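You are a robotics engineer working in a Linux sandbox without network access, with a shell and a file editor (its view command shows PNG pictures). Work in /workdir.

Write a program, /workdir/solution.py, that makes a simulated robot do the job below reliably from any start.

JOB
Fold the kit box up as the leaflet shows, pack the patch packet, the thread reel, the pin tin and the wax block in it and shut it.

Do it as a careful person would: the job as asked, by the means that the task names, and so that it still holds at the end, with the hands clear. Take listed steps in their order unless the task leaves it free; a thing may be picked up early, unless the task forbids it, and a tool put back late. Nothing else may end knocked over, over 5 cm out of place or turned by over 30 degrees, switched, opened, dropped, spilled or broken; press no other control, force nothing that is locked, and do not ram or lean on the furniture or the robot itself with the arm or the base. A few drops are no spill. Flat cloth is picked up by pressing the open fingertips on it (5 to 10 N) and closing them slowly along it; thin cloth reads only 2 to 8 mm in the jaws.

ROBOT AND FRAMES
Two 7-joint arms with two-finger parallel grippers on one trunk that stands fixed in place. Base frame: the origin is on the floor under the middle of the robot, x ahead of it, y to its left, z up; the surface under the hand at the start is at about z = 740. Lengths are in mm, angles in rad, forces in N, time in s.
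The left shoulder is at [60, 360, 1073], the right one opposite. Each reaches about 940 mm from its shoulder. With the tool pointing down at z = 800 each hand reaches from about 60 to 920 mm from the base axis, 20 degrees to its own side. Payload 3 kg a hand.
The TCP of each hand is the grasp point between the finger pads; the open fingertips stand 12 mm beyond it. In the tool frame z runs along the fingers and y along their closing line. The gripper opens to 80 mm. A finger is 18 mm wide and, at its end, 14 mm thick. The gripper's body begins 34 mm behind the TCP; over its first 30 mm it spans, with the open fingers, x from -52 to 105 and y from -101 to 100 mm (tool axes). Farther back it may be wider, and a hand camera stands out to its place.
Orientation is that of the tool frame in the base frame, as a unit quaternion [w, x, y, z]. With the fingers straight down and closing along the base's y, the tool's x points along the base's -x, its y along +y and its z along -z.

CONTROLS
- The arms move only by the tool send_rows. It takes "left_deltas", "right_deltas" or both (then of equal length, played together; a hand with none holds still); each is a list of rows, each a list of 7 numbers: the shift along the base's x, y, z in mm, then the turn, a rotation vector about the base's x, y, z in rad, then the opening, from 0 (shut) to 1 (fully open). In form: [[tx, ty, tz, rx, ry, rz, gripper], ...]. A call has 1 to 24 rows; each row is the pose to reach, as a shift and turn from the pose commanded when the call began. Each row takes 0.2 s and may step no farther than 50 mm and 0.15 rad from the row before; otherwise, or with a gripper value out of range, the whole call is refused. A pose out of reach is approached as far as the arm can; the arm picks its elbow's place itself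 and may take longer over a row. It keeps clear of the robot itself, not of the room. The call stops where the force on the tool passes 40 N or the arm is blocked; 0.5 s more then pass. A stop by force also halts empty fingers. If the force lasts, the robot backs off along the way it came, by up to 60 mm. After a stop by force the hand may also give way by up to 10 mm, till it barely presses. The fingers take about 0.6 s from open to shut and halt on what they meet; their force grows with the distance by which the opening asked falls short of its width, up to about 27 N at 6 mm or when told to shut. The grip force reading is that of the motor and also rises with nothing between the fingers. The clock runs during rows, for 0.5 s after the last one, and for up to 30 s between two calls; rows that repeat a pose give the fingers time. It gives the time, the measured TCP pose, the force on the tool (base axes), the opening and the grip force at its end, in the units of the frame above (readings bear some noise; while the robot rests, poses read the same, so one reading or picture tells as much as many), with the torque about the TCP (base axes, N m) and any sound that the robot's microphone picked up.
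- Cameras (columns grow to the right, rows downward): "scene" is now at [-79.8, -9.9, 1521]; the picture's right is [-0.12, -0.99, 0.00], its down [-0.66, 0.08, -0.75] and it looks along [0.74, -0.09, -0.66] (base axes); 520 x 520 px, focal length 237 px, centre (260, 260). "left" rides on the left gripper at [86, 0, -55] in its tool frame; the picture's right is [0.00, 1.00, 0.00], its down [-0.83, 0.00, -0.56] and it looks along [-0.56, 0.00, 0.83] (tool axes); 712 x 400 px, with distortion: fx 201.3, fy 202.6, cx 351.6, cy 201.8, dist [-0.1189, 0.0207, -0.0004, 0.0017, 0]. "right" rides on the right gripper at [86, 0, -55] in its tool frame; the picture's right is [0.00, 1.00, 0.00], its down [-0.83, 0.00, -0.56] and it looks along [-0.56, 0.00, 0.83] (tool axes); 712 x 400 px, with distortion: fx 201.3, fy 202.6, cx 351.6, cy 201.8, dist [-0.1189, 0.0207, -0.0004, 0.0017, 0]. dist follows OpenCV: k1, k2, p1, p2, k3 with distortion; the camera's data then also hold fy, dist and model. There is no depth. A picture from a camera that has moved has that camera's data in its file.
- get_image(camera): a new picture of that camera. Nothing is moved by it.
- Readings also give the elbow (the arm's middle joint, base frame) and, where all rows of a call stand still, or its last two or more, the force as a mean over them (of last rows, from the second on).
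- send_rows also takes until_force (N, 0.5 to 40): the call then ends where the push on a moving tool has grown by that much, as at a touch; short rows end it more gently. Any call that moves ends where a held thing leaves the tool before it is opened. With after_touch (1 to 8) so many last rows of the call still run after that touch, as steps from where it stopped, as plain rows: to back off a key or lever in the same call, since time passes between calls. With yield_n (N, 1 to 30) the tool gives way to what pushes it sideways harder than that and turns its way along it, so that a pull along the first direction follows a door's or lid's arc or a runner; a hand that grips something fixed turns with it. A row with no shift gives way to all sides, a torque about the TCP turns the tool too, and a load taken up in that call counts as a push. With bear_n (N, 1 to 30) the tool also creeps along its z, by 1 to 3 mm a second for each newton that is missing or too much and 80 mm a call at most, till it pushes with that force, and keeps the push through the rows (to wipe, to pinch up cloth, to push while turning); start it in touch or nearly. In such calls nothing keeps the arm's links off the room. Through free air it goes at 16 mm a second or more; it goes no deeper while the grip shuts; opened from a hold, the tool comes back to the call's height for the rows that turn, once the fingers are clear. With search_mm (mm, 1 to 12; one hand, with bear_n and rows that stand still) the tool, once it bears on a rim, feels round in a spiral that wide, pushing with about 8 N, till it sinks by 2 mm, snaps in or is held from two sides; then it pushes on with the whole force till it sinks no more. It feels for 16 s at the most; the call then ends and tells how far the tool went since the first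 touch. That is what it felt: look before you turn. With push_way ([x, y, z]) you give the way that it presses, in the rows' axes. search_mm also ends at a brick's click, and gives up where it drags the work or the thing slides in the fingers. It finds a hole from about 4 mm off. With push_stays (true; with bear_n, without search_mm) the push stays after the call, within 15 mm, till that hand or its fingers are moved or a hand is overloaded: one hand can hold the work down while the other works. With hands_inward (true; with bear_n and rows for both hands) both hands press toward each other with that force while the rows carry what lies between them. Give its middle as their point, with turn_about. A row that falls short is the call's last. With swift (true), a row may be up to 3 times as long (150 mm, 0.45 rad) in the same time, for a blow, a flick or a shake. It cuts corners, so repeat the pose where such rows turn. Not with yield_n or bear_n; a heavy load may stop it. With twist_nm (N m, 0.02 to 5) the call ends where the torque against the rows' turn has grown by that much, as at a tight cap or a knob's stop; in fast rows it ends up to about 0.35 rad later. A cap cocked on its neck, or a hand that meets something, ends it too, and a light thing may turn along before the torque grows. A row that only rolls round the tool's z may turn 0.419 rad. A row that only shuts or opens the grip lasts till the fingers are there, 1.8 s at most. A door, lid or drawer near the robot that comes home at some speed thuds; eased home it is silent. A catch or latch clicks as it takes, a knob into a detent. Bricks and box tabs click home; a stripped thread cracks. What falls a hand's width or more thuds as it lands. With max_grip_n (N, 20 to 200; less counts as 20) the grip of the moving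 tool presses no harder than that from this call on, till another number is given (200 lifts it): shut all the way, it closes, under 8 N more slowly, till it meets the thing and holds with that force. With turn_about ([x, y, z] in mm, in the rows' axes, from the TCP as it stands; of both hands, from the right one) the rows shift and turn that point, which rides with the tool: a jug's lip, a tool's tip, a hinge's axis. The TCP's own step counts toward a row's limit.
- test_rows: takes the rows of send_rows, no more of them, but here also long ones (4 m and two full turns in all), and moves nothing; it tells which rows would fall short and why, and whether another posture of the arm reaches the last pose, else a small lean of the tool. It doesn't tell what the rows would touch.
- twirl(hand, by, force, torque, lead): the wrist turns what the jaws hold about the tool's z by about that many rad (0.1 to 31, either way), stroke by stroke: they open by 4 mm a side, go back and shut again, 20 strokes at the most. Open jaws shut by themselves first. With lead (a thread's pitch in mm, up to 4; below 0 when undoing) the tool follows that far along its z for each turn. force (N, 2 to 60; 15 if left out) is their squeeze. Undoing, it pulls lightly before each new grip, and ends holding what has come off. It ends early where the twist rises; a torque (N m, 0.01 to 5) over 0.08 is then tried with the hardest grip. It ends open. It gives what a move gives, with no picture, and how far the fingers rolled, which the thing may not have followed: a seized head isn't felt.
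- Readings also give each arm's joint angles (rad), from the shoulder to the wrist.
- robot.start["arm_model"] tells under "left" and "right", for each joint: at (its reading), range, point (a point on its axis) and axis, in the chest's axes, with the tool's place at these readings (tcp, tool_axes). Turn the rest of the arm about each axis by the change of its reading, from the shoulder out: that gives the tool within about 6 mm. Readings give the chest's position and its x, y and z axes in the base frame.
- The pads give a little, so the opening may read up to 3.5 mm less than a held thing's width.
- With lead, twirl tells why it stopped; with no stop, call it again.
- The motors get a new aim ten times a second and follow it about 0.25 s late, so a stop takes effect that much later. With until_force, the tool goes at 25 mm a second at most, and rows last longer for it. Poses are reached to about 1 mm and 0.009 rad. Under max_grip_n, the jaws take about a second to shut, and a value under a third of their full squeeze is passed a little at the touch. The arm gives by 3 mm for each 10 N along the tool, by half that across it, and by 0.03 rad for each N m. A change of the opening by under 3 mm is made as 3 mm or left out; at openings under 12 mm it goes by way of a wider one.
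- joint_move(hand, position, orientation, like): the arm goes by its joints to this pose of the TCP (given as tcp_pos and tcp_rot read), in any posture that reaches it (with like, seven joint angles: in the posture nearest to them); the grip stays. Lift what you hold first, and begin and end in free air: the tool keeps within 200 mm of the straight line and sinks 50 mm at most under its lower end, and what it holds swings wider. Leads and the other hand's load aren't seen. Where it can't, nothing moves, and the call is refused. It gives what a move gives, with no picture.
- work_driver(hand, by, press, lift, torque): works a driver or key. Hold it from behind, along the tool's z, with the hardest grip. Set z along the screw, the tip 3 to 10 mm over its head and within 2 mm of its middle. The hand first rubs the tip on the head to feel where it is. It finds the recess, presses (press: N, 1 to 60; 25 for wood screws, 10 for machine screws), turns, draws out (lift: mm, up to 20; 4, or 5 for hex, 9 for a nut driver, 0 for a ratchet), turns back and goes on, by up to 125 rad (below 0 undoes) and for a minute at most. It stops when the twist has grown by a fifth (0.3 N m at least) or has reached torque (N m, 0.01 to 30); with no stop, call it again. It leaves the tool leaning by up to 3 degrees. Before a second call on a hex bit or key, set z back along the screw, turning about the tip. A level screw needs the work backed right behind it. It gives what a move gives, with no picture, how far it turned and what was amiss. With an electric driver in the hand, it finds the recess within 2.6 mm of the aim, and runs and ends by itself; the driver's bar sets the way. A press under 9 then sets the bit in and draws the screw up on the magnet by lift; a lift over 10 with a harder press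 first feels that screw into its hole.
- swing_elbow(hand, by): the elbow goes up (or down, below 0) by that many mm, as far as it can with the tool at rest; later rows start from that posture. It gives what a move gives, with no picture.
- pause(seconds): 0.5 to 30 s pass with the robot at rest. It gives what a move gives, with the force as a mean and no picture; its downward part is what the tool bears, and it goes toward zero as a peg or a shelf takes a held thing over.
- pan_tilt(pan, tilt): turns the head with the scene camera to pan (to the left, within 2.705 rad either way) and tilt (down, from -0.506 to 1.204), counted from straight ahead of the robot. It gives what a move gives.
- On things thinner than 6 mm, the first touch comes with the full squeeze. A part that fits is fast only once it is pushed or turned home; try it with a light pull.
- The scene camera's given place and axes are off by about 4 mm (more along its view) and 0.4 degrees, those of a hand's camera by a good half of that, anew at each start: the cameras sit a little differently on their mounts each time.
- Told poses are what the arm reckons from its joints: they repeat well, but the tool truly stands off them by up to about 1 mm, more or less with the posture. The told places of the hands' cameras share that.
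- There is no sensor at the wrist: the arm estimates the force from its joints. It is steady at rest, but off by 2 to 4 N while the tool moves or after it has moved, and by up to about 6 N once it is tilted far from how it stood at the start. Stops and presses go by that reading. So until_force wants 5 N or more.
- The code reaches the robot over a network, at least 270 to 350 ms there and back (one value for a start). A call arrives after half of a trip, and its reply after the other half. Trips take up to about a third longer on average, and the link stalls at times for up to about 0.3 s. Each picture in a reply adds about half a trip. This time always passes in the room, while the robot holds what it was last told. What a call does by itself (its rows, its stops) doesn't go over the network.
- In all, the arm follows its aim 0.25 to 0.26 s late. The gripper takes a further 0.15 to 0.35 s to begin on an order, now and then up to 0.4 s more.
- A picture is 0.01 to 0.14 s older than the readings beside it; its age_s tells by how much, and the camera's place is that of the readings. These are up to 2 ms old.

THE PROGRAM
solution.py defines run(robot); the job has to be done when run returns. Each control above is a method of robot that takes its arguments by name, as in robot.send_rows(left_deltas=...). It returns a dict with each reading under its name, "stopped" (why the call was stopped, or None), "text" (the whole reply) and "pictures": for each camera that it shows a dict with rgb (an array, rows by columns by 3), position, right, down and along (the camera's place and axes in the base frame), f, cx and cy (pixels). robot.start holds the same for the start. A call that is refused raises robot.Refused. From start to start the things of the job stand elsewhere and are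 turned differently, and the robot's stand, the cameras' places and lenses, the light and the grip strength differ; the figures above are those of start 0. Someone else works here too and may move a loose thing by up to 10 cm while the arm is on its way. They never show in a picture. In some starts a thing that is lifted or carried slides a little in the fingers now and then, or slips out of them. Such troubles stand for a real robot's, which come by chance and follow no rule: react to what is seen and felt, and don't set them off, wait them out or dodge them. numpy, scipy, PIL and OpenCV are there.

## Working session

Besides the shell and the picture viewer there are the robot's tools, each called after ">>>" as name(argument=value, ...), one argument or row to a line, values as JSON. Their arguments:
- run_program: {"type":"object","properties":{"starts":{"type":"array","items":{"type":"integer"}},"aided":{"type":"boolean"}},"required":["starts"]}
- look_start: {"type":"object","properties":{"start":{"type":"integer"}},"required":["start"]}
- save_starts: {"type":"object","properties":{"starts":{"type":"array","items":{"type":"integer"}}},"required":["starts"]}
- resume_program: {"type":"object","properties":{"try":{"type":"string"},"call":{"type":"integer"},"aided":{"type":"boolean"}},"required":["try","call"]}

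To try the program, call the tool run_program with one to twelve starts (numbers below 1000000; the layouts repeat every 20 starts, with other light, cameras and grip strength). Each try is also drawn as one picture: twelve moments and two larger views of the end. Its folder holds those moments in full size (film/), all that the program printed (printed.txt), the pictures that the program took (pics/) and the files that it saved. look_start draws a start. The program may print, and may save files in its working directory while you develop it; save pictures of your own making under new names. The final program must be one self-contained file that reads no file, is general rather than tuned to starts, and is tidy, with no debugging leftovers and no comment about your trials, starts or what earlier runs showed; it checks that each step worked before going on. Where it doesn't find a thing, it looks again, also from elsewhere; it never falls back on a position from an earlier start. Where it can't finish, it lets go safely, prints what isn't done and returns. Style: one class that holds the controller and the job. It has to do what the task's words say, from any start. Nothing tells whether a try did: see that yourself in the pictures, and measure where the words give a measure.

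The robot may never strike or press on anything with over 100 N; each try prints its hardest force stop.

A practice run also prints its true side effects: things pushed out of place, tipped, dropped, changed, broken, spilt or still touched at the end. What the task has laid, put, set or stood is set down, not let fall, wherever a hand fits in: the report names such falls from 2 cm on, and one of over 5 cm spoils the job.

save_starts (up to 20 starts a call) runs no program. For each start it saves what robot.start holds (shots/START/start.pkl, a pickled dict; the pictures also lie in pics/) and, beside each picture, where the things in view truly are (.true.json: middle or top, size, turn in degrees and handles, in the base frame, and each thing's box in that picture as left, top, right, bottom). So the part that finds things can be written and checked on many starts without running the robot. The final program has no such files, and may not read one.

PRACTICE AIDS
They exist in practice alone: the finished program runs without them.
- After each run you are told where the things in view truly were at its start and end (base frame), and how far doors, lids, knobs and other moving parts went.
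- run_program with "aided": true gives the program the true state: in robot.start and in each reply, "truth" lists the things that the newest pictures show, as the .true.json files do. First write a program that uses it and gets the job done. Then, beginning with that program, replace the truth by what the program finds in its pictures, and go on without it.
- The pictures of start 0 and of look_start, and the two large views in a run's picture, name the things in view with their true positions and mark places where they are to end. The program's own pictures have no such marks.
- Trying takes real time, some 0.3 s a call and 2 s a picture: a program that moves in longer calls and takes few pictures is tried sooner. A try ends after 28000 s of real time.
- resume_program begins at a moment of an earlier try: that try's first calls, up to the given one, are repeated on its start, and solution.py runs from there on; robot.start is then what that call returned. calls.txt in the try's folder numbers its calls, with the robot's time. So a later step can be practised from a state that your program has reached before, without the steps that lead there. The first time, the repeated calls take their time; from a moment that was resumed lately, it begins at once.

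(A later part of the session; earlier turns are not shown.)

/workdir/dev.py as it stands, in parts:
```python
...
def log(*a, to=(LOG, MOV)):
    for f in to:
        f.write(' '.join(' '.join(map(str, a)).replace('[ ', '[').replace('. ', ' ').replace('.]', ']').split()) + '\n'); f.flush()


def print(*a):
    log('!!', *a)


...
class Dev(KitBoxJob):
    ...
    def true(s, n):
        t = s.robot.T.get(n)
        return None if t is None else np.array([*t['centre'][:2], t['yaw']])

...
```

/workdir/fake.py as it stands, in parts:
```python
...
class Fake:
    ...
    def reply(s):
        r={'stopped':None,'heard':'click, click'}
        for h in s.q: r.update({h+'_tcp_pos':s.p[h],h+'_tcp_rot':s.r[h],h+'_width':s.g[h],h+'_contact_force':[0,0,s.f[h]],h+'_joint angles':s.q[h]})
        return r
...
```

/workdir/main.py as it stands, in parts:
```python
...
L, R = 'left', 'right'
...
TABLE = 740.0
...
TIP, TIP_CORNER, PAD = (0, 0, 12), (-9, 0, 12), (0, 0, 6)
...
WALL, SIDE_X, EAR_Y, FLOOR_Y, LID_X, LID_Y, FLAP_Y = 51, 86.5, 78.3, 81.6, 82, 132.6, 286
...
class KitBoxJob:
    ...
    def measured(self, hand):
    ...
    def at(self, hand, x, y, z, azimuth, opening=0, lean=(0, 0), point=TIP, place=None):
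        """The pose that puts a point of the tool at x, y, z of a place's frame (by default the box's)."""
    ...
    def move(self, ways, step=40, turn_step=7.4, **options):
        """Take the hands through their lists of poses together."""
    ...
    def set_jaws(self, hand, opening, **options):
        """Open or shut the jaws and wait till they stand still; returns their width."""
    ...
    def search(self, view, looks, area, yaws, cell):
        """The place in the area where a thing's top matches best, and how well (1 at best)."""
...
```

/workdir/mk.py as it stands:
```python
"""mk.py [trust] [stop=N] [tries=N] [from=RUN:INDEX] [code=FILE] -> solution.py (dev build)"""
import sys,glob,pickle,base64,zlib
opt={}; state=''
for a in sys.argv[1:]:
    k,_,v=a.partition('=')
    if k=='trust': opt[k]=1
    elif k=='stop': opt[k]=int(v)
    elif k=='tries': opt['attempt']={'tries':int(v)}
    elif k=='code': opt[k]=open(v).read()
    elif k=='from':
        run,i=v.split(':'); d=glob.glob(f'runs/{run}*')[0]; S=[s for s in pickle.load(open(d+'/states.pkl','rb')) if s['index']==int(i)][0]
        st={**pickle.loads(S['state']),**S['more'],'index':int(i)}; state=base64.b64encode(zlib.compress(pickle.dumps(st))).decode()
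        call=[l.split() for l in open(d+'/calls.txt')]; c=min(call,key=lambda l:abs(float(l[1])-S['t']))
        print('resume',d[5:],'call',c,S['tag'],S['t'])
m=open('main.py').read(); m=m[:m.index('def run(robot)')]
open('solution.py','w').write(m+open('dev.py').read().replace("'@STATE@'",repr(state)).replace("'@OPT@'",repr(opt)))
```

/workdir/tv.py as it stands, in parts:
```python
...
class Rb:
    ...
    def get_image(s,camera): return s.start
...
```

```bash
cd /workdir && ./G 069 | tail -8; ./G 069 '^#9' | grep -n "press\|lock_tabs" | cut -c1-190 | head -120
```

```text
#4 t=80 turn_box ; p15 RS 26/27.5 ; p15 RS 28/27.5 ; p18 RS 51/47.8 ; p18 RS 50/47.8 ; 166.5 turn_box:1253 stopped in row 8 (right hand): the force on the tool passed
!! turn_box : stopped in row 8 (right hand): the force on the tool passed its limit at 77 N ; p21 RS 54/50.3 ; p21 RS 52/50.3 ; off rest:379<turn_box:1256 right [ 0.4 -0.2 -40.7 -0.1 -0.1 -0.1] ; off rest:379<turn_box:1256 right [ 0.2 -0.1 -40.8 -0.3 -0.1 -0.2] ; [499 -136 178]
#5 t=234 fold_side left ; p25 LS 30/27.3 ; p25 LS 32/27.3 ; p27 box [3.2 1.7 0.1] 0.88 ; p28 LS 98/94.1 ; p28 LS 94/94.1 ; [498 -135 180] LBE-38 LFE-38 LS94 RS50
#6 t=331 fold_side right ; p31 RS 96/94.5 ; p31 box [-1.3 -4.1 -0.7] 0.78 ; p31 RS 94/94.5 ; [499 -135 180] RBE-39 LBE-38 RFE-39 RS94 LS94
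#7 t=383 fold_ear left -1 ; p34 LFE 85/86.0 ; p34 LFE 86/86.0 ; [498 -135 180] LBE-38 RBE-39 LFE86 LS91
#8 t=429 fold_ear right -1 ; p37 RFE 83/83.8 ; p37 RFE 84/83.8 ; [499 -135 180] RBE-39 LBE-38 RFE84 RS92 LFE86
#9 t=477 fold_front ; p40 IW 24/22.4 ; p40 IW 20/22.4 ; off press:1189<lock_tabs:1198 left [1 -2.2 14 -0.1 -0.5 0.6] ; off press:1189<lock_tabs:1198 left [1 -2.6 15.5 -0.1 -0.5 0.6] ; off press:1189<lock_tabs:1199 left [0.6 -2.3 13.9 -0.1 -0.5 0.6] ; off press:1189<lock_tabs:1198 left [0.3 -1.9 14 -0.1 -0.5 0.6] ; off press:1189<lock_tabs:1198 left [0.3 -2.3 15.5 -0.1 -0.5 0.6] ; off press:1189<lock_tabs:1199 left [0.8 -3 13.9 -0.1 -0.5 0.5] ; off press:1189<lock_tabs:1198 left [0.6 -2.6 14 -0.2 -0.5 0.5] ; off press:1189<lock_tabs:1198 left [0.6 -3 15.5 -0.2 -0.5 0.5] ; off press:1189<lock_tabs:1199 left [0.9 -3.4 13.9 -0.1 -0.6 0.8] ; off press:1189<lock_tabs:1198 left [0.9 -3.1 14 -0.1 -0.5 0.5] ; off press:1189<lock_tabs:1198 left [1 -3.6 15.5 -0.1 -0.5 0.5] ; off press:1189<lock_tabs:1199 left [1 -3 13.9 -0.1 -0.5 0.7] ; off press:1189<lock_tabs:1198 left [0.6 -3.5 13.9 -0.2 -0.5 0.5] ; off press:1189<lock_tabs:1198 left [0.6 -3.9 15.5 -0.2 -0.5 0.5] ; off press:1189<lock_tabs:1199 left [0.6 -3.3 13.9 -0.1 -0.6 0.8] ; off press:1189<lock_tabs:1198 left [0.7 -3.1 14 -0.1 -0.5 0.5] ; off press:1189<lock_tabs:1198 left [0.7 -3.5 15.5 -0.1 -0.5 0.5] ; off press:1189<lock_tabs:1199 left [0.8 -3.3 13.9 -0.2 -0.6 0.8] ; off press:1189<lock_tabs:1198 left [0.9 -3.2 14 -0.1 -0.5 0.3] ; off press:1189<lock_tabs:1198 left [0.9 -3.6 15.5 -0.1 -0.5 0.3] ; off press:1189<lock_tabs:1199 left [0.9 -3.3 13.9 -0.2 -0.6 0.7] ; off press:1189<lock_tabs:1198 left [0.6 -3.4 13.9 -0.1 -0.5 0.3] ; off press:1189<lock_tabs:1198 left [0.7 -3.8 15.5 -0.1 -0.5 0.5] ; off press:1189<lock_tabs:1199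 left [0.7 -3.3 13.9 -0.1 -0.6 0.7] ; off press:1189<lock_tabs:1198 left [0.7 -2.5 14 -0.1 -0.5 0.3] ; off press:1189<lock_tabs:1198 left [0.7 -2.9 15.5 -0.1 -0.5 0.3] ; off press:1189<lock_tabs:1199 left [0.7 -3 13.9 -0.1 -0.6 0.7] ; off press:1189<lock_tabs:1198 left [0.5 -3 14 -0.1 -0.5 0.3] ; off press:1189<lock_tabs:1198 left [0.6 -3.4 15.5 -0.1 -0.5 0.3] ; off press:1189<lock_tabs:1199 left [0.6 -3.5 13.9 -0.1 -0.6 0.7]
!! fold_front : the tabs have not clicked in ; p42 box [-0.8 -3.3 -0.6] 0.81 ; off press:1189<lock_tabs:1194 left [0.5 -3.3 13.9 -0.2 -0.6 0.8] ; off press:1189<lock_tabs:1198 left [1.2 -2.4 13.9 -0.2 -0.5 0.5] ; off press:1189<lock_tabs:1198 left [1.2 -2.9 15.5 -0.2 -0.5 0.5] ; off press:1189<lock_tabs:1199 left [0.6 -3.2 13.9 -0.1 -0.6 0.8] ; off press:1189<lock_tabs:1198 left [0.8 -2.7 14 -0.2 -0.5 0.3] ; off press:1189<lock_tabs:1198 left [0.8 -3.2 15.5 -0.2 -0.5 0.5] ; off press:1189<lock_tabs:1199 left [0.7 -3.1 13.9 -0.1 -0.6 0.8] ; off press:1189<lock_tabs:1198 left [1.1 -3.2 13.9 -0.2 -0.5 0.3] ; off press:1189<lock_tabs:1198 left [1.2 -3.6 15.5 -0.2 -0.5 0.3] ; off press:1189<lock_tabs:1199 left [0.4 -3.2 13.9 -0.2 -0.6 0.8] ; off press:1189<lock_tabs:1198 left [0.4 -3 14 -0.2 -0.5 0.3] ; off press:1189<lock_tabs:1198 left [0.4 -3.4 15.5 -0.2 -0.5 0.5] ; off press:1189<lock_tabs:1199 left [0.7 -2.9 13.9 -0.2 -0.6 0.7] ; off press:1189<lock_tabs:1198 left [0.7 -3.1 13.9 -0.2 -0.5 0.3] ; off press:1189<lock_tabs:1198 left [0.8 -3.5 15.5 -0.2 -0.5 0.3] ; off press:1189<lock_tabs:1199 left [0.4 -3.3 13.9 -0.1 -0.5 0.6] ; off press:1189<lock_tabs:1198 left [0.9 -2.6 13.9 -0.2 -0.5 0.3] ; off press:1189<lock_tabs:1198 left [0.9 -3 15.5 -0.2 -0.5 0.3] ; off press:1189<lock_tabs:1199 left [0.8 -2.6 13.9 -0.1 -0.6 0.7] ; off press:1189<lock_tabs:1198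 left [0.9 -2.4 14 -0.1 -0.5 0.3] ; off press:1189<lock_tabs:1198 left [1 -2.8 15.5 -0.1 -0.6 0.3] ; off press:1189<lock_tabs:1199 left [0.6 -3.2 13.9 -0.2 -0.6 0.7] ; off press:1189<lock_tabs:1198 left [0.7 -3 13.9 -0.2 -0.5 0.3] ; off press:1189<lock_tabs:1198 left [0.8 -3.4 15.5 -0.2 -0.5 0.3] ; off press:1189<lock_tabs:1199 left [0.5 -2.7 13.9 -0.1 -0.6 0.7] ; off press:1189<lock_tabs:1198 left [1 -2.6 14 -0.1 -0.5 0.2] ; off press:1189<lock_tabs:1198 left [1 -3 15.5 -0.1 -0.5 0.3] ; off press:1189<lock_tabs:1199 left [0.6 -2.9 13.9 -0.1 -0.6 0.7] ; 975.0 press:1189<lock_tabs:1198 stopped in row 8 (left hand): the held thing left the tool; click, click ; off press:1189<lock_tabs:1198 left [0.5 -2.6 13.6 -0.3 -0.5 0.5] ; off press:1189<lock_tabs:1198 left [0.6 -3.1 15.5 -0.3 -0.5 0.5] ; off press:1189<lock_tabs:1199 left [0.2 -3.8 13.5 -0.3 -0.5 0.7] ; p43 FW 90/89.4 ; p43 FW 90/89.4 ; [492 -136 179] LBE-38 WT90 LS90 IW90 FW89 RFE90 LFE90 RS90
47:570.3 lock_tabs:1192 l[17.8 -73.4 13.4] e[0.1 -0 0.4] F[-1 -1 1] w21.1 | [500 -129 180] IW77 WT87
48:571.6 lock_tabs:1193 l[17.3 -73.6 13.4] e[-0.4 -0.2 0.4] F[-1 -2 2] w19.9 | IW83 WT82
49:572.9 lock_tabs:1193 l[17.3 -73.6 13.4] e[-0.4 -0.2 0.4] F[-1 -2 2] w19.7 | 
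50:574.2 press:1186 l[17.3 -73.7 13.5] e[-0.4 -0.2 0.5] F[-1 -2 2] w19.6 | IW85
51:575.5 press:1186 l[17.3 -73.8 13.5] e[-0.4 -0.3 0.5] F[-1 -3 2] w19.5 | 
52:577.6 press:1189 l[16.8 -74.3 11.5] e[-0.8 1.7 8] F[-0 -2 19] w19.5 | 
53:579.4 press:1189 l[16.6 -73.5 9] e[-1 2.5 11.5] F[2 -1 27] w19.9 | [500 -128 180]
54:581.1 press:1190 l[17.5 -73.8 12.7] e[-0.2 -0.2 -0.3] F[-0 0 0] w19.5 | [500 -129 180] IW87 WT80
55:582.4 press:1186 l[17.4 -73.9 12.6] e[-0.3 -0.3 -0.4] F[-0 0 -1] w19.0 | 
56:583.7 press:1186 l[17.4 -73.9 12.6] e[-0.3 -0.3 -0.4] F[-0 0 -0] w18.9 | 
57:586.1 press:1189 l[16.6 -74.7 9.2] e[-1 1.8 8.6] F[0 -1 21] w18.3 | IW90 WT78
58:587.8 press:1189 l[16.6 -74.8 9.2] e[-1 2.2 14] F[3 -6 36] w18.2 | 
59:589.1 press:1189 l[16.6 -74.8 9.2] e[-1 2.6 15.5] F[4 -3 36] w18.1 | 
60:591.7 press:1190 l[17.5 -74.7 13.4] e[-0.2 -0.1 0.4] F[-0 -1 -1] w17.6 | [500 -130 180] IW92
61:593.0 press:1186 l[17.5 -74.7 13.2] e[-0.2 -0.1 0.2] F[-1 -1 -1] w17.6 | 
62:594.2 press:1186 l[17.5 -74.7 13.2] e[-0.2 -0.1 0.2] F[-0 -1 -1] w17.6 | 
63:596.5 press:1189 l[18.4 -74.4 9.5] e[-0.5 1.3 6.3] F[-0 -3 15] w17.6 | [500 -129 179]
64:598.3 press:1189 l[18.3 -74.4 9.4] e[-0.6 2.3 13.9] F[3 -6 33] w17.6 | 
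65:600.2 press:1190 l[17.4 -74.4 13.3] e[-0.3 0.2 0.3] F[-0 0 -0] w17.4 | [500 -130 180] IW94 WT76
66:601.9 press:1186 l[17.4 -75.4 13.1] e[-0.3 0.2 0.1] F[-0 0 -0] w16.2 | [500 -131 180] IW96
67:603.2 press:1186 l[17.4 -75.5 13.1] e[-0.3 0.1 0.1] F[-0 -0 -1] w16.1 | WT74
68:605.7 press:1189 l[17.3 -76 10] e[-0.3 1.5 8.9] F[0 0 18] w15.4 | [500 -130 180] IW99
69:607.4 press:1189 l[17.3 -76.1 10] e[-0.3 1.9 14] F[3 -3 30] w15.3 | 
70:608.6 press:1189 l[17.3 -76.1 10] e[-0.3 2.3 15.5] F[4 -5 35] w15.1 | 
71:610.5 press:1190 l[17.3 -75.9 12.9] e[-0.4 -0.3 -0.1] F[1 1 -1] w14.8 | [500 -131 180]
72:612.3 press:1186 l[17.3 -75.9 13.6] e[-0.4 -0.3 0.6] F[1 1 0] w15.1 | WT72
73:614.4 press:1189 l[16.9 -76.1 10.1] e[-0.7 1.9 6.5] F[0 2 14] w15.3 | 
74:616.2 press:1189 l[16.8 -76 10] e[-0.8 3 13.9] F[4 -1 31] w15.4 | 
75:618.1 press:1190 l[16.9 -75.4 13] e[0.2 0.2 0] F[-1 0 1] w15.3 | [499 -131 180]
76:620.2 press:1186 l[16.9 -77.5 12.9] e[0.2 0.1 -0.1] F[-1 0 0] w10.4 | [499 -133 180] IW109 WT70
77:621.5 press:1186 l[16.9 -77.5 12.9] e[0.2 0.1 -0.1] F[-1 0 0] w10.4 | 
78:624.0 press:1189 l[16.1 -78.4 10.1] e[-0.5 2.1 9.2] F[2 1 18] w10.5 | 
79:625.7 press:1189 l[16 -78.4 10.1] e[-0.6 2.6 14] F[4 0 30] w10.5 | 
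80:626.9 press:1189 l[16 -78.4 10.1] e[-0.6 3 15.5] F[5 -0 32] w10.5 | 
81:628.8 press:1190 l[16.4 -78.3 13.2] e[-0.3 0.3 0.2] F[-0 2 -2] w10.4 | [499 -134 180]
82:630.6 press:1186 l[16.4 -78.5 13] e[-0.3 0.1 0] F[-0 2 -2] w14.4 | 
83:632.9 press:1189 l[15.8 -78.9 10] e[-0.8 2.1 7] F[1 2 14] w14.4 | 
84:634.8 press:1189 l[15.7 -78.5 9.9] e[-0.9 3.4 13.9] F[4 -1 30] w14.4 | 
85:636.6 press:1190 l[16.7 -78.6 13.4] e[-0 -0 0.4] F[1 0 0] w14.4 | 
86:638.3 press:1186 l[16.6 -78.5 13.5] e[-0.1 0.1 0.5] F[1 0 1] w10.6 | 
87:639.5 press:1186 l[16.6 -78.5 13.5] e[-0.1 0.1 0.5] F[1 0 0] w10.6 | 
88:641.8 press:1189 l[15.8 -77.9 10.2] e[-0.8 2.6 8.7] F[0 3 17] w10.6 | [499 -133 180]
89:643.6 press:1189 l[15.7 -77.9 10.2] e[-0.9 3.1 14] F[3 -0 29] w10.6 | 
90:645.0 press:1189 l[15.6 -77.8 10.2] e[-1 3.6 15.5] F[4 -1 34] w10.8 | 
91:646.9 press:1190 l[16.2 -77.8 13.1] e[-0.5 -0.2 0.1] F[-1 2 -3] w10.6 | 
92:648.6 press:1186 l[16.3 -77.7 13.1] e[-0.4 -0.1 0.1] F[-1 2 -2] w13.6 | 
93:650.9 press:1189 l[15.6 -79.2 10.2] e[-1 1.8 7.1] F[-1 3 14] w13.6 | [499 -134 180]
94:652.8 press:1189 l[15.6 -79 10.1] e[-1 3 13.9] F[-0 1 27] w13.6 | 
95:654.6 press:1190 l[16.8 -78.5 13.3] e[0.1 0.1 0.3] F[0 -0 -1] w13.6 | 
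96:656.1 press:1186 l[16.7 -78.7 13.2] e[-0 -0.1 0.2] F[0 -0 -1] w10.5 | 
97:657.3 press:1186 l[16.7 -78.7 13.2] e[-0 -0.1 0.2] F[0 -0 -1] w10.4 | 
98:659.8 press:1189 l[16.2 -78.5 10.2] e[-0.4 3 9] F[2 4 19] w10.4 | 
99:661.5 press:1189 l[16 -78.5 10.1] e[-0.6 3.5 13.9] F[4 1 28] w10.4 | 
100:662.8 press:1189 l[16 -78.5 10.1] e[-0.6 3.9 15.5] F[4 2 33] w10.4 | 
101:664.6 press:1190 l[15.6 -78.6 13.3] e[-0.1 -0 0.3] F[0 1 -1] w10.4 | [498 -134 180]
102:666.5 press:1186 l[15.6 -78.6 13.3] e[-0.1 -0 0.3] F[-0 1 -1] w14.3 | 
103:668.7 press:1189 l[15.1 -79.1 10] e[-0.5 1.9 6.7] F[-1 1 12] w14.3 | 
104:670.6 press:1189 l[15 -78.6 9.9] e[-0.6 3.3 13.9] F[3 -3 31] w14.3 | 
105:672.4 press:1190 l[15.6 -78.8 13.1] e[-0.1 -0.2 0.1] F[-0 1 -1] w14.3 | 
106:673.9 press:1186 l[15.5 -78.8 13.1] e[-0.2 -0.2 0.1] F[-0 1 -1] w10.5 | 
107:675.2 press:1186 l[15.5 -78.8 13.1] e[-0.2 -0.2 0.1] F[-0 1 -1] w10.5 | 
108:677.6 press:1189 l[15 -77.9 10.2] e[-0.6 2.6 9.1] F[1 1 20] w10.6 | [498 -133 180]
109:679.3 press:1189 l[14.9 -77.9 10.2] e[-0.7 3.1 14] F[4 -0 31] w10.6 | 
110:680.6 press:1189 l[14.9 -77.9 10.2] e[-0.7 3.5 15.5] F[4 -1 34] w10.6 | 
111:682.5 press:1190 l[15.6 -77.9 13.1] e[-0.1 -0.3 0.1] F[-0 1 0] w10.5 | 
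112:683.8 press:1186 l[15.6 -77.9 13.1] e[-0.1 -0.3 0.1] F[0 1 0] w14.6 | 
113:686.0 press:1189 l[14.9 -78 10.1] e[-0.7 2 7] F[2 2 17] w14.6 | 
114:687.9 press:1189 l[14.8 -77.6 10] e[-0.8 3.3 13.9] F[5 -2 33] w14.6 | 
115:689.7 press:1190 l[14.9 -77.8 13.6] e[-0.8 -0.2 0.6] F[1 2 -2] w14.6 | 
116:691.4 press:1186 l[14.9 -77.8 13.5] e[-0.8 -0.2 0.5] F[0 2 -1] w10.6 | 
117:693.7 press:1189 l[14.8 -77.9 10] e[-0.8 2.6 8.5] F[2 4 18] w10.8 | 
118:695.3 press:1189 l[14.7 -77.8 10] e[-0.9 3.2 14] F[4 2 32] w10.9 | 
119:696.6 press:1189 l[14.7 -77.8 10] e[-0.9 3.6 15.5] F[5 1 34] w10.9 | 
120:698.5 press:1190 l[14.5 -77.8 13] e[-0.2 -0.2 0] F[0 2 -1] w10.6 | [497 -133 180]
121:699.8 press:1186 l[14.6 -77.7 13] e[-0.1 -0.1 0] F[1 2 -1] w13.7 | 
122:702.0 press:1189 l[13.8 -78 10.1] e[-0.8 2 7.1] F[1 3 16] w13.7 | 
123:703.9 press:1189 l[13.7 -77.7 10] e[-0.9 3.3 13.9] F[4 0 32] w13.7 | IW107
124:705.8 press:1190 l[14.5 -77.2 13.3] e[-0.2 0.4 0.3] F[-1 2 0] w13.7 | 
125:707.5 press:1186 l[14.4 -78.2 13.3] e[-0.3 0.4 0.3] F[-1 2 1] w10.6 | [497 -134 180]
126:708.8 press:1186 l[14.4 -78.3 13.3] e[-0.3 0.3 0.3] F[-1 2 1] w10.6 | 
127:711.2 press:1189 l[14.1 -78.5 10.2] e[-0.5 3 8.9] F[1 4 18] w10.6 | 
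128:712.9 press:1189 l[14 -78.6 10.1] e[-0.6 3.4 13.9] F[3 0 30] w10.6 | 
129:714.2 press:1189 l[13.9 -78.6 10.1] e[-0.7 3.8 15.5] F[4 2 34] w10.6 | 
130:716.0 press:1190 l[14.7 -77.5 13.1] e[-0 0.1 0.1] F[-0 -1 0] w10.5 | [497 -133 180]
131:717.8 press:1186 l[14.8 -78.3 13.2] e[0.1 0.3 0.2] F[-0 -1 0] w14.6 | [497 -134 180]
132:720.2 press:1189 l[14 -79 10.1] e[-0.6 2 6.9] F[1 2 16] w14.6 | 
133:722.1 press:1189 l[13.9 -78.7 10] e[-0.7 3.3 13.9] F[4 1 29] w14.6 | 
134:723.9 press:1190 l[14.5 -78.2 13.4] e[-0.2 0.4 0.4] F[-1 2 -1] w14.6 | 
135:725.6 press:1186 l[14.4 -78.2 13.4] e[-0.3 0.4 0.4] F[-1 2 -0] w10.6 | 
136:726.9 press:1186 l[14.4 -78.2 13.4] e[-0.3 0.4 0.4] F[-1 2 -0] w10.6 | 
137:729.1 press:1189 l[14 -77.7 10.1] e[-0.6 1.9 8.7] F[1 3 18] w10.9 | [497 -132 180]
138:730.8 press:1189 l[13.9 -77.5 10.1] e[-0.7 2.5 14] F[5 -2 33] w11.1 | 
139:732.1 press:1189 l[13.9 -77.5 10.1] e[-0.7 2.9 15.5] F[5 -0 35] w11.1 | 
140:733.9 press:1190 l[14.2 -77.6 13.3] e[-0.5 -0 0.3] F[1 2 0] w10.8 | [497 -133 180]
141:735.7 press:1186 l[14.2 -77.7 13.3] e[-0.5 -0.1 0.3] F[1 2 1] w13.9 | 
142:737.9 press:1189 l[14 -78.3 10.1] e[-0.6 1.7 6.8] F[-0 2 17] w13.9 | 
143:739.8 press:1189 l[13.9 -78 10] e[-0.7 3 13.9] F[3 -1 34] w13.9 | 
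144:741.7 press:1190 l[14.4 -77.5 13.2] e[-0.3 0.1 0.2] F[0 0 2] w13.9 | 
145:743.2 press:1186 l[14.4 -78.5 13.2] e[-0.3 0.1 0.2] F[1 0 3] w10.6 | [497 -134 180]
146:744.4 press:1186 l[14.3 -78.5 13.2] e[-0.4 0.1 0.2] F[1 -0 2] w10.6 | 
147:746.9 press:1189 l[14.1 -78.1 10.2] e[-0.5 2.4 9] F[2 2 20] w10.6 | [497 -133 180]
148:748.6 press:1189 l[14.1 -78 10.2] e[-0.5 3 14] F[4 -2 32] w10.6 | 
149:749.9 press:1189 l[14 -78 10.2] e[-0.6 3.4 15.5] F[5 -2 35] w10.6 | 
150:751.7 press:1190 l[13.6 -77.9 13.4] e[-0.1 -0.3 0.4] F[1 1 1] w10.5 | [496 -133 180]
151:752.9 press:1186 l[13.6 -77.9 13.3] e[-0.1 -0.3 0.3] F[1 1 1] w14.6 | 
152:755.2 press:1189 l[14 -78 10.1] e[-0.6 2.1 6.8] F[0 3 14] w14.6 | [497 -133 180]
153:757.1 press:1189 l[14 -77.5 10] e[-0.6 3.5 13.9] F[4 -1 33] w14.6 | 
154:758.9 press:1190 l[14.5 -76.9 13.3] e[-0.2 0.7 0.3] F[0 2 0] w14.6 | 
155:760.6 lock_tabs:1200 l[14.4 -76.9 13.3] e[-0.3 0.7 0.3] F[0 2 0] w40.5 | 
156:762.2 lock_tabs:1201 l[14.3 -77.4 105.5] e[-0.4 0.2 0.5] F[-1 -0 -2] w40.5 | 
157:763.5 lock_tabs:1201 l[14.7 -59.4 150.4] e[-0.1 -0.1 0.4] F[-1 -0 0] w79.9 | 
179:801.0 lock_tabs:1192 l[19 -77.1 13.7] e[-0.3 -0.3 0.7] F[-2 1 -0] w11.9 | [497 -135 179] FW90 IW106
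180:802.5 lock_tabs:1193 l[18.9 -78.3 13.3] e[-0.5 -0.4 0.3] F[-2 2 -1] w9.2 | [497 -136 179] IW110
181:803.9 lock_tabs:1193 l[18.9 -78.3 13.3] e[-0.5 -0.4 0.3] F[-2 2 -1] w9.2 | 
182:805.3 press:1186 l[18.9 -78.3 13.3] e[-0.5 -0.4 0.3] F[-2 2 -0] w14.3 | 
183:807.6 press:1189 l[18.8 -78.4 10.1] e[-0.5 1.9 6.8] F[-3 4 13] w14.3 | IW108
184:809.4 press:1189 l[18.7 -77.9 10] e[-0.6 3.3 13.9] F[1 -1 32] w14.3 | 
185:811.3 press:1190 l[18.8 -76.5 13.5] e[-0.5 0.4 0.5] F[-1 1 -1] w14.3 | [497 -135 179]
186:813.0 press:1186 l[18.9 -77.5 13.3] e[-0.5 0.3 0.3] F[-1 1 -1] w10.5 | [497 -136 179]
187:815.5 press:1189 l[18.2 -77.9 10.3] e[-1.1 1.9 9] F[0 4 16] w10.6 | [497 -135 179]
```

```bash
cd /workdir && ./G 069 '^#4' '^#5' | cut -c1-200 | sed -n 20,75p; echo; ./G 069 '^#9' | sed -n 28,48p | cut -c1-190
```

```text
123.2 lift_edge:1097 l[158 -43 1.7] e[0.3 0.7 0.3] F[-1 -0 1] w0.0 r[-24.6 43.6 3.1] e[1 -0.9 7.8] F[-2 0 23] w0.0 | 
127.9 lift_edge:1100 l[125.4 -43.8 39.6] e[0.6 0.6 -0.4] F[1 1 -2] w0.0 r[-24.5 43.2 3.2] e[0.6 -1 7.9] F[-4 0 23] w0.0 | [540 -226 68] RS60
129.8 lift_edge:1102 l[160.5 -43.8 42.3] e[-0.3 0.3 0.8] F[-1 1 0] w0.0 r[-24.4 43.2 3.2] e[2.1 -1 7.9] F[1 0 22] w0.0 | RS28
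131.2 lift_edge:1103 l[161 -43.2 105.1] e[0.2 0.8 0.1] F[-1 1 0] w0.0 r[-24.4 43.2 3.2] e[2.1 -1 7.9] F[0 0 22] w0.0 | 
132.2 lift_edge:1103 l[162.1 -43.3 130.5] e[0.3 0.7 0.5] F[-0 -2 1] w0.0 r[-24.4 43.2 3.2] e[2.1 -1 7.9] F[1 0 22] w0.0 | 
p15 RS 26/27.5
p15 box [1.1 -0.5 0] 0.84
p15 RS 28/27.5
134.7 set_up:414 r[-25.1 44.3 8.7] e[0.1 0.6 -0.6] F[-0 0 1] w0.0 | [539 -227 68]
136.3 set_up:414 r[-25.5 43.4 104.9] e[-0.3 -0.3 -0.1] F[2 1 2] w0.0 | 
138.2 set_up:414 r[-193.1 -23.5 149.6] e[-1 0.3 -0.4] F[-1 2 1] w0.0 | 
139.2 set_up:416 l[166.2 -56.5 129.9] e[-0.1 0.3 -0.1] F[-4 -3 -1] w0.0 | 
p16 box [1.4 0.8 -0.2] 0.67
141.2 stand_by:368 r[-176.6 14.3 150.1] e[-0.4 0.4 0.1] F[-0 1 -0] w79.8 | 
stand_by right 2.0s elbow 45 [-1.8 0.8 1.7 2.6 -1.1 0.9 -0.5] [-0.5 -0.3 0.1 -0.2 -0.3 0.2]
143.1 pin:397 r[-17.8 104.5 104.7] e[0.6 0.5 -0.3] F[0 0 2] w79.8 | 
144.8 pin:398 r[-18 103.8 11.7] e[0.3 -0.3 -0.3] F[-1 1 2] w79.8 | 
148.3 pin:402 r[-18.1 103.9 2.8] e[0.2 -0.2 5.5] F[-4 2 19] w79.7 | 
149.4 pin:405 r[-18.1 103.9 2.8] e[0.2 -0.2 7.2] F[-5 2 22] w79.7 | 
elb 56/49
p17 box [1.6 0.9 -0.3] 0.92
151.7 push_over:1122 l[163.6 -57.1 14.3] e[-0 -0.1 0] F[-1 0 2] w0.0 r[-18.1 103.9 2.8] e[0.2 -0.2 7.2] F[-5 2 24] w79.7 | 
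155.8 push_over:1124 l[97.5 -57.1 46.8] e[0.8 -0.8 2.9] F[2 -1 4] w0.0 r[-17.2 104 2.8] e[0.2 -0.4 7.2] F[-4 2 23] w79.7 | [539 -228 68] RS96
158.7 push_over:1128 l[148.1 -55.9 90.8] e[0.4 0.6 0.8] F[-1 -1 -1] w0.0 r[-17.2 104 2.8] e[0.2 -0.4 7.2] F[-4 1 22] w79.7 | RS48
159.8 push_over:1130 l[148.4 -56.3 104.4] e[0.8 0.2 -0.6] F[0 -1 0] w0.0 r[-17.1 104 2.8] e[0.3 -0.4 7.2] F[-4 2 22] w79.7 | 
160.8 push_over:1130 l[148 -56.4 130.4] e[0.4 0.1 0.4] F[-1 1 0] w0.0 r[-17.1 104 2.8] e[0.3 -0.4 7.2] F[-4 2 22] w79.7 | 
p18 RS 51/47.8
p18 box [1.6 1.8 -0.5] 0.79
p18 RS 50/47.8
164.0 turn_box:1251 l[104.3 -56.4 22.6] e[0.1 0.3 0.6] F[-1 -0 2] w79.7 r[-17.1 104 2.8] e[0.3 -0.4 7.2] F[-4 1 22] w79.7 | 
166.5 turn_box:1253 l[87.1 -57 23.5] e[2.5 -1.1 1.5] F[0 3 -0] w2.9 r[-20.4 105.2 3.2] e[0.5 0 7.6] F[-2 0 6] w79.8 stopped in row 8 (right hand): the force on the tool passed its limit at 77 N | [541
!! turn_box : stopped in row 8 (right hand): the force on the tool passed its limit at 77 N
168.2 let_go:1432 l[90.8 -55.9 22.9] e[0.1 0.6 -0.6] F[-1 0 0] w33.0 r[-19.7 103.6 3.3] e[-0.1 -0.1 0.1] F[-1 1 1] w79.8 | [539 -227 67] RS62
170.1 let_go:1434 l[102.3 -51.4 42.5] e[-0.2 0.4 -1] F[-0 -1 0] w33.0 r[-16.1 102.4 3] e[-0 -0.1 -0.2] F[-1 1 1] w79.8 | [535 -235 64] RS54
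171.5 let_go:1436 l[102 -50.9 129.9] e[-0.5 0.9 -0.1] F[0 2 1] w32.9 r[-16.1 102.4 3] e[-0 -0.1 -0.2] F[-1 1 1] w79.8 | RS48
173.4 let_go:1434 r[-16.1 101.9 22.5] e[-0 -0.7 -0.7] F[-2 2 -0] w79.8 | 
174.8 let_go:1436 r[-16.1 102 129.7] e[-0.1 -0.5 -0.3] F[-0 2 1] w79.8 | 
177.5 set_up:414 r[-166 1.7 150] e[1.2 -0.2 0] F[-1 1 1] w79.8 | 
179.2 set_up:416 l[178.1 -45.7 129.6] e[-0.3 0.2 -0.4] F[-1 1 -0] w0.0 | 
p19 box [1.7 2.5 0.3] 0.65
181.6 stand_by:368 r[-167.4 1.3 149.9] e[0.4 -0.3 -0.1] F[-0 1 2] w79.8 | 
stand_by right 2.4s elbow 43 [-1.8 0.8 1.7 2.6 -1 0.9 -0.5] [0.4 0.2 -0.1 -0.1 -0.1 -0.1]
183.5 pin:397 r[-17.7 104.7 104.4] e[-0 0.3 -0.6] F[-1 -1 -0] w79.8 | 
185.3 pin:398 r[-17.8 104.2 10.8] e[-0.1 -0.2 -1.2] F[-1 2 1] w79.8 | 
188.8 pin:402 r[-17.7 103.5 3.2] e[-0.1 -1 6] F[-6 2 21] w79.7 | 
189.8 pin:405 r[-17.7 103.5 3.2] e[-0.1 -1 6.8] F[-6 2 24] w79.7 | 
elb 55/48
p20 box [2.1 2.5 -0.1] 0.80
192.1 push_over:1122 l[157.5 -54.4 30.8] e[-0.2 1.7 -0.7] F[0 1 0] w0.0 r[-17.7 103.5 3.2] e[-0.1 -1 6.8] F[-7 2 25] w79.7 | 
195.6 push_over:1124 l[98.7 -55.7 44.7] e[1 0.2 0.8] F[3 -1 1] w0.0 r[-17.7 103.5 3.2] e[-0.1 -1 6.8] F[-6 2 23] w79.7 | RS95
198.4 push_over:1128 l[148.2 -55 90.1] e[-0.4 1 0.1] F[-2 -0 -0] w0.0 r[-17.7 103.5 3.2] e[-0.1 -1 6.8] F[-6 2 23] w79.7 | RS50
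199.5 push_over:1130 l[148.4 -54.9 105] e[-0.2 1.1 0] F[-0 -1 -2] w0.0 r[-17.7 103.5 3.2] e[-0.1 -1 6.8] F[-6 1 23] w79.7 | 
200.6 push_over:1130 l[148.7 -55.3 129.1] e[0.1 0.7 -0.9] F[-0 1 1] w0.0 r[-17.7 103.5 3.2] e[0 -0.9 6.8] F[-6 2 23] w79.7 | 
p21 RS 54/50.3
p21 box [1.5 1.3 0.1] 0.56
p21 RS 52/50.3

536.9 lift_edge:1103 l[18.4 -212.5 105] e[0.3 -0.6 0] F[0 2 0] w0.0 r[-54.3 94.5 3.1] e[-1.3 -0.3 8.3] F[2 6 24] w79.2 | 
538.0 lift_edge:1103 l[18.4 -212.7 130] e[0.3 0.2 0] F[1 -1 1] w0.0 r[-54.3 94.5 3.1] e[-1.3 -0.3 8.3] F[2 5 24] w79.2 | 
p40 IW 24/22.4
p40 box [-0.2 1.2 -0.4] 0.86
p40 IW 20/22.4
540.6 fold_front:1310 l[17 -236.2 13.6] e[0.3 0.1 -0.4] F[1 2 0] w41.9 r[-54.4 94.5 3.1] e[-1.3 -0.3 8.3] F[1 2 24] w79.2 | 
542.7 fold_front:1311 l[17 -223.7 5] e[0.2 -0.4 0] F[-1 3 3] w41.9 r[-54.4 94.5 3.1] e[-1.3 -0.3 8.3] F[1 3 24] w79.2 | 
544.3 fold_front:1321 l[16.7 -218.7 15.7] e[-0.1 -0.9 -0.5] F[0 -1 0] w41.6 r[-54.4 94.5 3.1] e[-1.3 -0.3 8.3] F[1 3 24] w79.2 | IW19 WT8 FW2
546.8 fold_front:1321 l[16.7 -203.1 42.6] e[-0.1 -0.6 -0.2] F[-1 -2 -2] w41.4 r[-54.4 94.4 3.1] e[-1.3 -0.4 8.3] F[0 2 23] w79.2 | IW29 WT14 FW12
550.1 fold_front:1321 l[17.2 -161.5 78.2] e[0 -0.5 -0.5] F[1 1 1] w41.4 r[-54.4 94.4 3.1] e[-1.3 -0.4 8.3] F[1 3 24] w79.2 | IW33 WT16 FW41
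552.6 fold_front:1321 l[17.3 -123.1 89.4] e[-0 -0.1 0.3] F[-0 -1 4] w41.4 r[-54.4 94.4 3.1] e[-1.3 -0.4 8.3] F[1 3 24] w79.2 | FW66 RFE88 LFE88
555.1 fold_front:1321 l[17.3 -91.1 84.4] e[-0.2 0.1 0.3] F[-2 2 5] w41.9 r[-54.4 94.4 3.1] e[-1.3 -0.4 8.3] F[1 2 24] w79.2 | IW36 WT18 FW86
556.8 fold_front:1321 l[17.5 -77.6 71.5] e[-0.2 -0.5 -0] F[-0 -4 4] w41.0 r[-54.4 94.4 3.1] e[-1.3 -0.4 8.3] F[1 3 24] w79.2 | WT30 IW41 FW90 RFE90 LFE90 RS88
559.1 fold_front:1321 l[17.6 -70.3 59] e[-0.2 -0.3 0.7] F[-3 -1 3] w34.9 r[-54.4 94.4 3.1] e[-1.3 -0.4 8.3] F[1 3 24] w79.2 | WT48
560.8 fold_front:1321 l[17.7 -67.6 47.9] e[-0.1 0.3 0.9] F[-0 -0 5] w37.7 r[-54.4 94.4 3.1] e[-1.3 -0.4 8.3] F[1 3 24] w79.2 | WT67
562.5 fold_front:1321 l[17.8 -67.5 33.9] e[0 0.3 0.9] F[2 -1 4] w37.9 r[-54.4 94.4 3.1] e[-1.3 -0.4 8.3] F[1 3 24] w79.2 | WT88
564.7 fold_front:1321 l[18.5 -69.5 19.6] e[0.7 1.3 1] F[-2 4 0] w34.2 r[-54.4 94.4 3.1] e[-1.3 -0.4 8.3] F[2 3 24] w79.2 | IW49 WT97 RS90
566.4 fold_front:1322 r[-54.8 98.5 8.4] e[-0.2 0.7 -0.4] F[-0 1 2] w79.9 | [500 -131 179]
567.8 fold_front:1322 r[-54.3 97.4 104.6] e[0.4 -0.4 -0.4] F[1 -1 -1] w79.9 | 
570.3 lock_tabs:1192 l[17.8 -73.4 13.4] e[0.1 -0 0.4] F[-1 -1 1] w21.1 | [500 -129 180] IW77 WT87
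571.6 lock_tabs:1193 l[17.3 -73.6 13.4] e[-0.4 -0.2 0.4] F[-1 -2 2] w19.9 | IW83 WT82
```

```bash
cd /workdir && ./G 069 '^#9' | sed -n '187,300p' | cut -c1-190 | grep -v "press:1186" | sed 's/press:11//' | awk 'NR%7==3||NR%7==6||NR>62'
```

```text
818.4 89 l[18.1 -77.8 10.2] e[-1.2 2.9 15.5] F[4 1 33] w10.6 | 
826.1 89 l[17.6 -78 9.8] e[-0.7 3.2 13.9] F[5 -0 33] w13.4 | 
836.5 89 l[17.5 -77.5 10.2] e[-0.8 3.2 15.5] F[6 -2 34] w10.9 | 
844.3 89 l[17.5 -77.1 10] e[-0.7 3.1 13.9] F[6 -3 33] w13.7 | 
854.4 89 l[17.1 -78.1 10.1] e[-1.3 3.6 15.5] F[5 -3 34] w10.6 | 
862.0 89 l[16.8 -77 9.9] e[-0.5 3.2 13.9] F[2 -3 31] w14.4 | 
872.0 89 l[16.9 -77.3 10.2] e[-0.5 3.4 15.5] F[2 -4 34] w10.8 | 
879.8 89 l[16.5 -77.4 10] e[-0.7 2.9 13.9] F[4 -1 32] w13.6 | 
890.0 89 l[16.5 -78.3 10.2] e[-0.9 3.5 15.5] F[5 2 35] w10.4 | 
897.9 89 l[15.9 -78 10] e[-0.5 3.3 13.9] F[3 -0 30] w14.1 | 
908.0 89 l[15.4 -77.8 10.2] e[-0.9 3 15.5] F[4 -1 35] w10.6 | 
915.9 89 l[15.5 -78.7 10.1] e[-0.8 2.6 13.9] F[2 0 28] w14.4 | 
924.8 89 l[15.2 -78 10.1] e[-1 2.8 15.5] F[3 -2 35] w10.9 | 
932.3 89 l[14.6 -78.1 9.9] e[-0.7 3.2 13.9] F[4 0 32] w13.6 | 
942.7 89 l[14.5 -78.4 10.1] e[-0.9 3.4 15.5] F[5 -2 34] w10.4 | 
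950.4 89 l[14.7 -77.6 9.8] e[-0.5 2.7 13.9] F[6 -1 30] w14.3 | 
960.8 89 l[14.3 -77.8 9.9] e[-1 3 15.5] F[5 -1 35] w10.6 | 
968.6 89 l[13.6 -77.4 10] e[-0.6 2.9 13.9] F[4 -2 31] w14.6 | 
970.5 90 l[14.1 -77 13.2] e[-0.2 0 0.2] F[1 1 -0] w14.6 | 
975.0 89 l[13.7 -78.8 8.5] e[-0.6 2.1 7.4] F[-0 0 2] w9.5 stopped in row 8 (left hand): the held thing left the tool click, click | IW96 WT85
976.2 89 l[13.7 -78.7 8.4] e[-0.6 2.2 7.3] F[-0 2 15] w9.5 r[-60.7 93.1 105.6] e[0.4 -0.5 0.6] F[1 2 1] w79.9 | 
978.1 89 l[13.8 -78.8 8] e[-0.5 2.6 13.6] F[3 -2 32] w9.7 | IW90 WT90
979.4 89 l[13.7 -78.7 8] e[-0.6 3.1 15.5] F[4 -2 35] w9.7 | 
981.5 90 l[14 -77.9 12.4] e[-0.4 0 -0.6] F[-1 0 1] w9.5 | 
985.2 89 l[14.3 -78.6 8.2] e[-0 1.7 5.7] F[1 2 11] w14.6 | 
987.3 89 l[14.1 -77.5 7.7] e[-0.3 3.8 13.5] F[3 1 31] w14.6 | 
989.2 90 l[14.6 -77.8 13] e[0.2 0.1 0] F[1 2 0] w14.6 | 
990.9 lock_tabs:1200 l[14.6 -77.7 13] e[0.2 0.2 0] F[1 2 -0] w39.5 | 
992.5 lock_tabs:1201 l[14.8 -77.7 105.2] e[0.4 0.2 0.2] F[1 1 0] w39.5 | 
994.2 lock_tabs:1201 l[14.3 -59.8 150.4] e[0.1 -0.2 0.4] F[-0 1 1] w79.5 | 
p43 FW 90/89.4
p43 box [-0.4 0 0.3] 0.92
p43 FW 90/89.4
[492 -136 179] LBE-38 WT90 LS90 IW90 FW89 RFE90 LFE90 RS90
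```

```bash
cd /workdir && cat > tabs.py <<'E'
import sys,glob,re
for d in sorted(sum([glob.glob(f'runs/{r}*') for r in sys.argv[1:]],[])):
    try: L=[l for l in open(d+'/moves.txt') if 'lock_tabs' in l and not l.startswith('off')]
    except FileNotFoundError: continue
    if not L: continue
    w=lambda l: re.search(r' w([\d.]+)',l)[1]
    ang=lambda l: '/'.join(m[1] if (m:=re.search(k+r'(\d+)',l)) else '?' for k in (' WT',' IW'))
    t0=float(L[0].split()[0])
    cl=[f"{float(l.split()[0])-t0:.0f}s x{l.count('click')} w{w(L[i-1])}>{w(l)}" for i,l in enumerate(L) if 'click' in l]
    print(d[5:].replace('start',''),'w',w(L[0]),w(L[2]),ang(L[2]),'|',*cl)
E
python3 tabs.py 05[5-9] 06
```

```text
058_7 w 23.5 8.9 57/122 | 28s x2 w9.5>9.8
059_7 w 22.6 9.2 71/109 | 39s x2 w9.5>9.5
063_10 w 22.6 9.2 71/109 | 7s x2 w14.3>14.3
063_11 w 19.3 15.0 72/99 | 18s x2 w9.9>9.4
063_12 w 22.4 20.7 87/77 | 20s x2 w9.5>9.5
063_13 w 22.2 9.4 70/110 | 26s x2 w14.0>14.0
063_14 w 22.6 19.1 81/84 | 26s x2 w14.4>14.4
063_15 w 18.9 16.0 74/96 | 18s x2 w9.2>9.4
063_16 w 22.8 21.1 87/75 | 18s x2 w9.2>9.2
063_18 w 22.7 19.2 82/83 | 18s x2 w9.2>9.5
063_19 w 22.6 9.2 71/110 | 32s x2 w9.4>9.5
063_2 w 22.8 18.0 78/88 | 24s x2 w14.4>14.4
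063_7 w 22.4 9.2 71/109 | 34s x2 w9.4>9.5
063_8 w 23.1 9.2 71/110 | 99s x2 w10.2>9.6
064_20 w 23.2 21.2 86/76 | 66s x2 w9.2>9.6
064_21 w 22.4 18.7 81/84 | 26s x2 w14.3>14.3
064_23 w 23.0 9.0 70/110 | 16s x2 w10.1>9.7
064_24 w 22.9 19.5 82/82 | 69s x2 w9.4>9.6
064_25 w 22.9 21.8 91/70 | 17s x2 w9.9>9.9
064_26 w 22.4 9.2 71/109 | 30s x2 w9.2>9.5
064_27 w 22.0 9.3 71/109 | 15s x2 w9.9>9.6
064_29 w 22.4 9.2 70/110 | 32s x2 w9.4>9.5
064_36 w 22.8 21.1 87/75 | 18s x2 w9.2>9.2
064_37 w 22.1 9.2 72/108 | 32s x2 w9.4>9.5
064_39 w 22.8 16.7 75/93 | 23s x2 w14.2>14.2
064_8 w 22.1 9.2 71/109 | 41s x2 w14.5>14.5
067_10 w 19.7 9.2 71/109 | 31s x2 w9.4>9.5
067_11 w 18.6 18.2 78/88 | 18s x2 w9.2>9.4
067_15 w 19.1 18.7 80/86 | 32s x2 w9.4>9.4
067_18 w 9.2 8.9 59/120 | 17s x2 w9.2>9.7
067_20 w 23.2 21.6 89/73 | 34s x2 w9.2>9.6
067_23 w 22.0 9.4 74/106 | 8s x2 w14.0>14.0
067_24 w 22.4 18.2 78/89 | 50s x2 w9.4>9.4
067_37 w 22.8 9.2 71/109 | 7s x2 w14.3>14.3
067_6 w 22.0 9.1 70/110 | 32s x2 w9.1>9.5
067_9 w 23.0 21.6 89/72 | 41s x2 w14.0>14.0
069_42 w 21.1 19.7 82/84 | 405s x2 w9.2>9.5
```

```bash
cd /workdir && cat > c2.py <<'E'
job.robot.get_image(camera='left')
job.box = job.true('kit box')
job.aim[L][6] = 14
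x = 18
def astride(y, z, opening):
    return job.at(L, x, y, z, 0, opening)
def press(opening, *depths):
    job.set_jaws(L, opening)
    for depth in depths:
        z = job.measured(L)[2] - TIP[2] - TABLE - depth
        job.move({L: [astride(-EAR_Y - depth / 4, z, opening)] * 2}, 2, until_force=40)
    job.move({L: [astride(-EAR_Y, 13, opening)]}, 4)
for o in (9.0, 8.5, 9.4, 7.5):
    if job.clicks < 2:
        job.set_jaws(L, 0, max_grip_n=200)
        press(o, 12, 14, 15.5)
        log('grip', job.reply['left_grasp_force'])
E
python3 mk.py from=069:9 code=c2.py; awk '$2>566 && $2<572 || $2>634 && $2<640' runs/069_start42/calls.txt
```

```text
resume 069_start42 call ['218', '477.1', 's', 'send_rows'] fold_front  477.1
259 566.4 s send_rows
260 567.8 s send_rows
261 570.3 s send_rows
262 571.6 s send_rows
298 634.8 s send_rows
299 636.6 s send_rows
300 638.3 s send_rows
301 639.5 s send_rows
```

>>> resume_program(
  try="069_start42",
  call=299,
  aided=true,
)

```text
start 42: the program ran to its end; ended at 690 s after 30 calls; force stops 2, the hardest at 44 N; side effects: kit box front is still touched; kit box inner is still touched; picture: runs/070_start42/film.png
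truly, at the start (base frame, mm): kit box middle [539.0, -228.0, 741.0], turned 69.0 degrees; patch packet middle [884.0, 70.0, 750.0], turned -38.0 degrees; kit box inside top [537.0, -227.0, 743.0], turned 69.0 degrees; thread reel middle [736.0, 159.0, 754.0], turned -106.0 degrees; pin tin middle [732.0, -21.0, 749.0], turned 77.0 degrees; wax block middle [655.0, 180.0, 749.0], turned 19.0 degrees; kit box back wall middle [439.0, -189.0, 741.0], turned to -0.0 degrees (shut 90.0, open 0.0); kit box left side middle [498.0, -332.0, 741.0], turned to 0.0 degrees (shut 90.0, open 0.0); kit box left back ear middle [399.0, -293.0, 741.0], turned to 0.0 degrees (shut 90.0, open 0.0); kit box right side middle [580.0, -123.0, 741.0], turned to -0.0 degrees (shut 90.0, open 0.0); kit box right back ear middle [480.0, -85.0, 741.0], turned to 0.0 degrees (shut 90.0, open 0.0); kit box lid middle [344.0, -151.0, 741.0], turned to -0.0 degrees (shut 90.0, open 0.0); kit box front wall middle [639.0, -267.0, 741.0], turned to -0.0 degrees (shut 90.0, open 0.0); kit box left lid wing middle [304.0, -245.0, 741.0], turned to 0.0 degrees (shut 90.0, open 0.0); kit box left front ear middle [598.0, -371.0, 741.0], turned to -0.0 degrees (shut 90.0, open 0.0); kit box wall top middle [666.0, -278.0, 741.0], turned to -0.0 degrees (shut 90.0, open 0.0)
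truly, at the end (base frame, mm): kit box middle [489.0, -133.0, 745.0], turned 179.0 degrees; patch packet middle [884.0, 70.0, 750.0], turned -38.0 degrees; kit box inside top [489.0, -135.0, 746.0], turned 179.0 degrees; thread reel middle [736.0, 159.0, 754.0], turned -106.0 degrees; pin tin middle [740.0, 20.0, 749.0], turned 77.0 degrees; wax block middle [655.0, 180.0, 749.0], turned 19.0 degrees; kit box front wall middle [491.0, -52.0, 771.0], turned to 89.5 degrees (shut 90.0, open 0.0); kit box inner wall middle [491.0, -58.0, 772.0], turned to 90.6 degrees (shut 90.0, open 0.0); kit box wall top middle [491.0, -55.0, 797.0], turned to 89.9 degrees (shut 90.0, open 0.0); kit box right front ear middle [434.0, -54.0, 771.0], turned to 89.6 degrees (shut 90.0, open 0.0); kit box left back ear middle [591.0, -236.0, 769.0], turned to -38.3 degrees (shut 90.0, open 0.0); kit box right side middle [403.0, -132.0, 771.0], turned to 90.3 degrees (shut 90.0, open 0.0); kit box left side middle [576.0, -135.0, 770.0], turned to 90.5 degrees (shut 90.0, open 0.0); kit box back wall middle [487.0, -240.0, 744.0], turned to 0.0 degrees (shut 90.0, open 0.0); kit box left lid wing middle [586.0, -348.0, 742.0], turned to 0.2 degrees (shut 90.0, open 0.0); kit box lid middle [485.0, -342.0, 743.0], turned to 0.0 degrees (shut 90.0, open 0.0)
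truly, parts that move: kit box back wall turns from 90 (shut) to 0 (open) degrees: -0 at the start, -2.8 to 1.3 on the way, 0 at the end; kit box left side turns from 90 (shut) to 0 (open) degrees: 0 at the start, 0 to 157.6 on the way, 90.5 at the end; kit box left back ear turns from 90 (shut) to 0 (open) degrees: 0 at the start, -68.2 to 1.3 on the way, -38.3 at the end; kit box right side turns from 90 (shut) to 0 (open) degrees: -0 at the start, -0 to 158.3 on the way, 90.3 at the end; kit box right back ear turns from 90 (shut) to 0 (open) degrees: 0 at the start, -70.3 to 0 on the way, -39.7 at the end; kit box lid turns from 90 (shut) to 0 (open) degrees: -0 at the start, -1.5 to -0 on the way, 0 at the end; kit box front wall turns from 90 (shut) to 0 (open) degrees: -0 at the start, -0.4 to 90.6 on the way, 89.5 at the end; kit box left lid wing turns from 90 (shut) to 0 (open) degrees: 0 at the start, 0 to 0.2 on the way, 0.2 at the end
```

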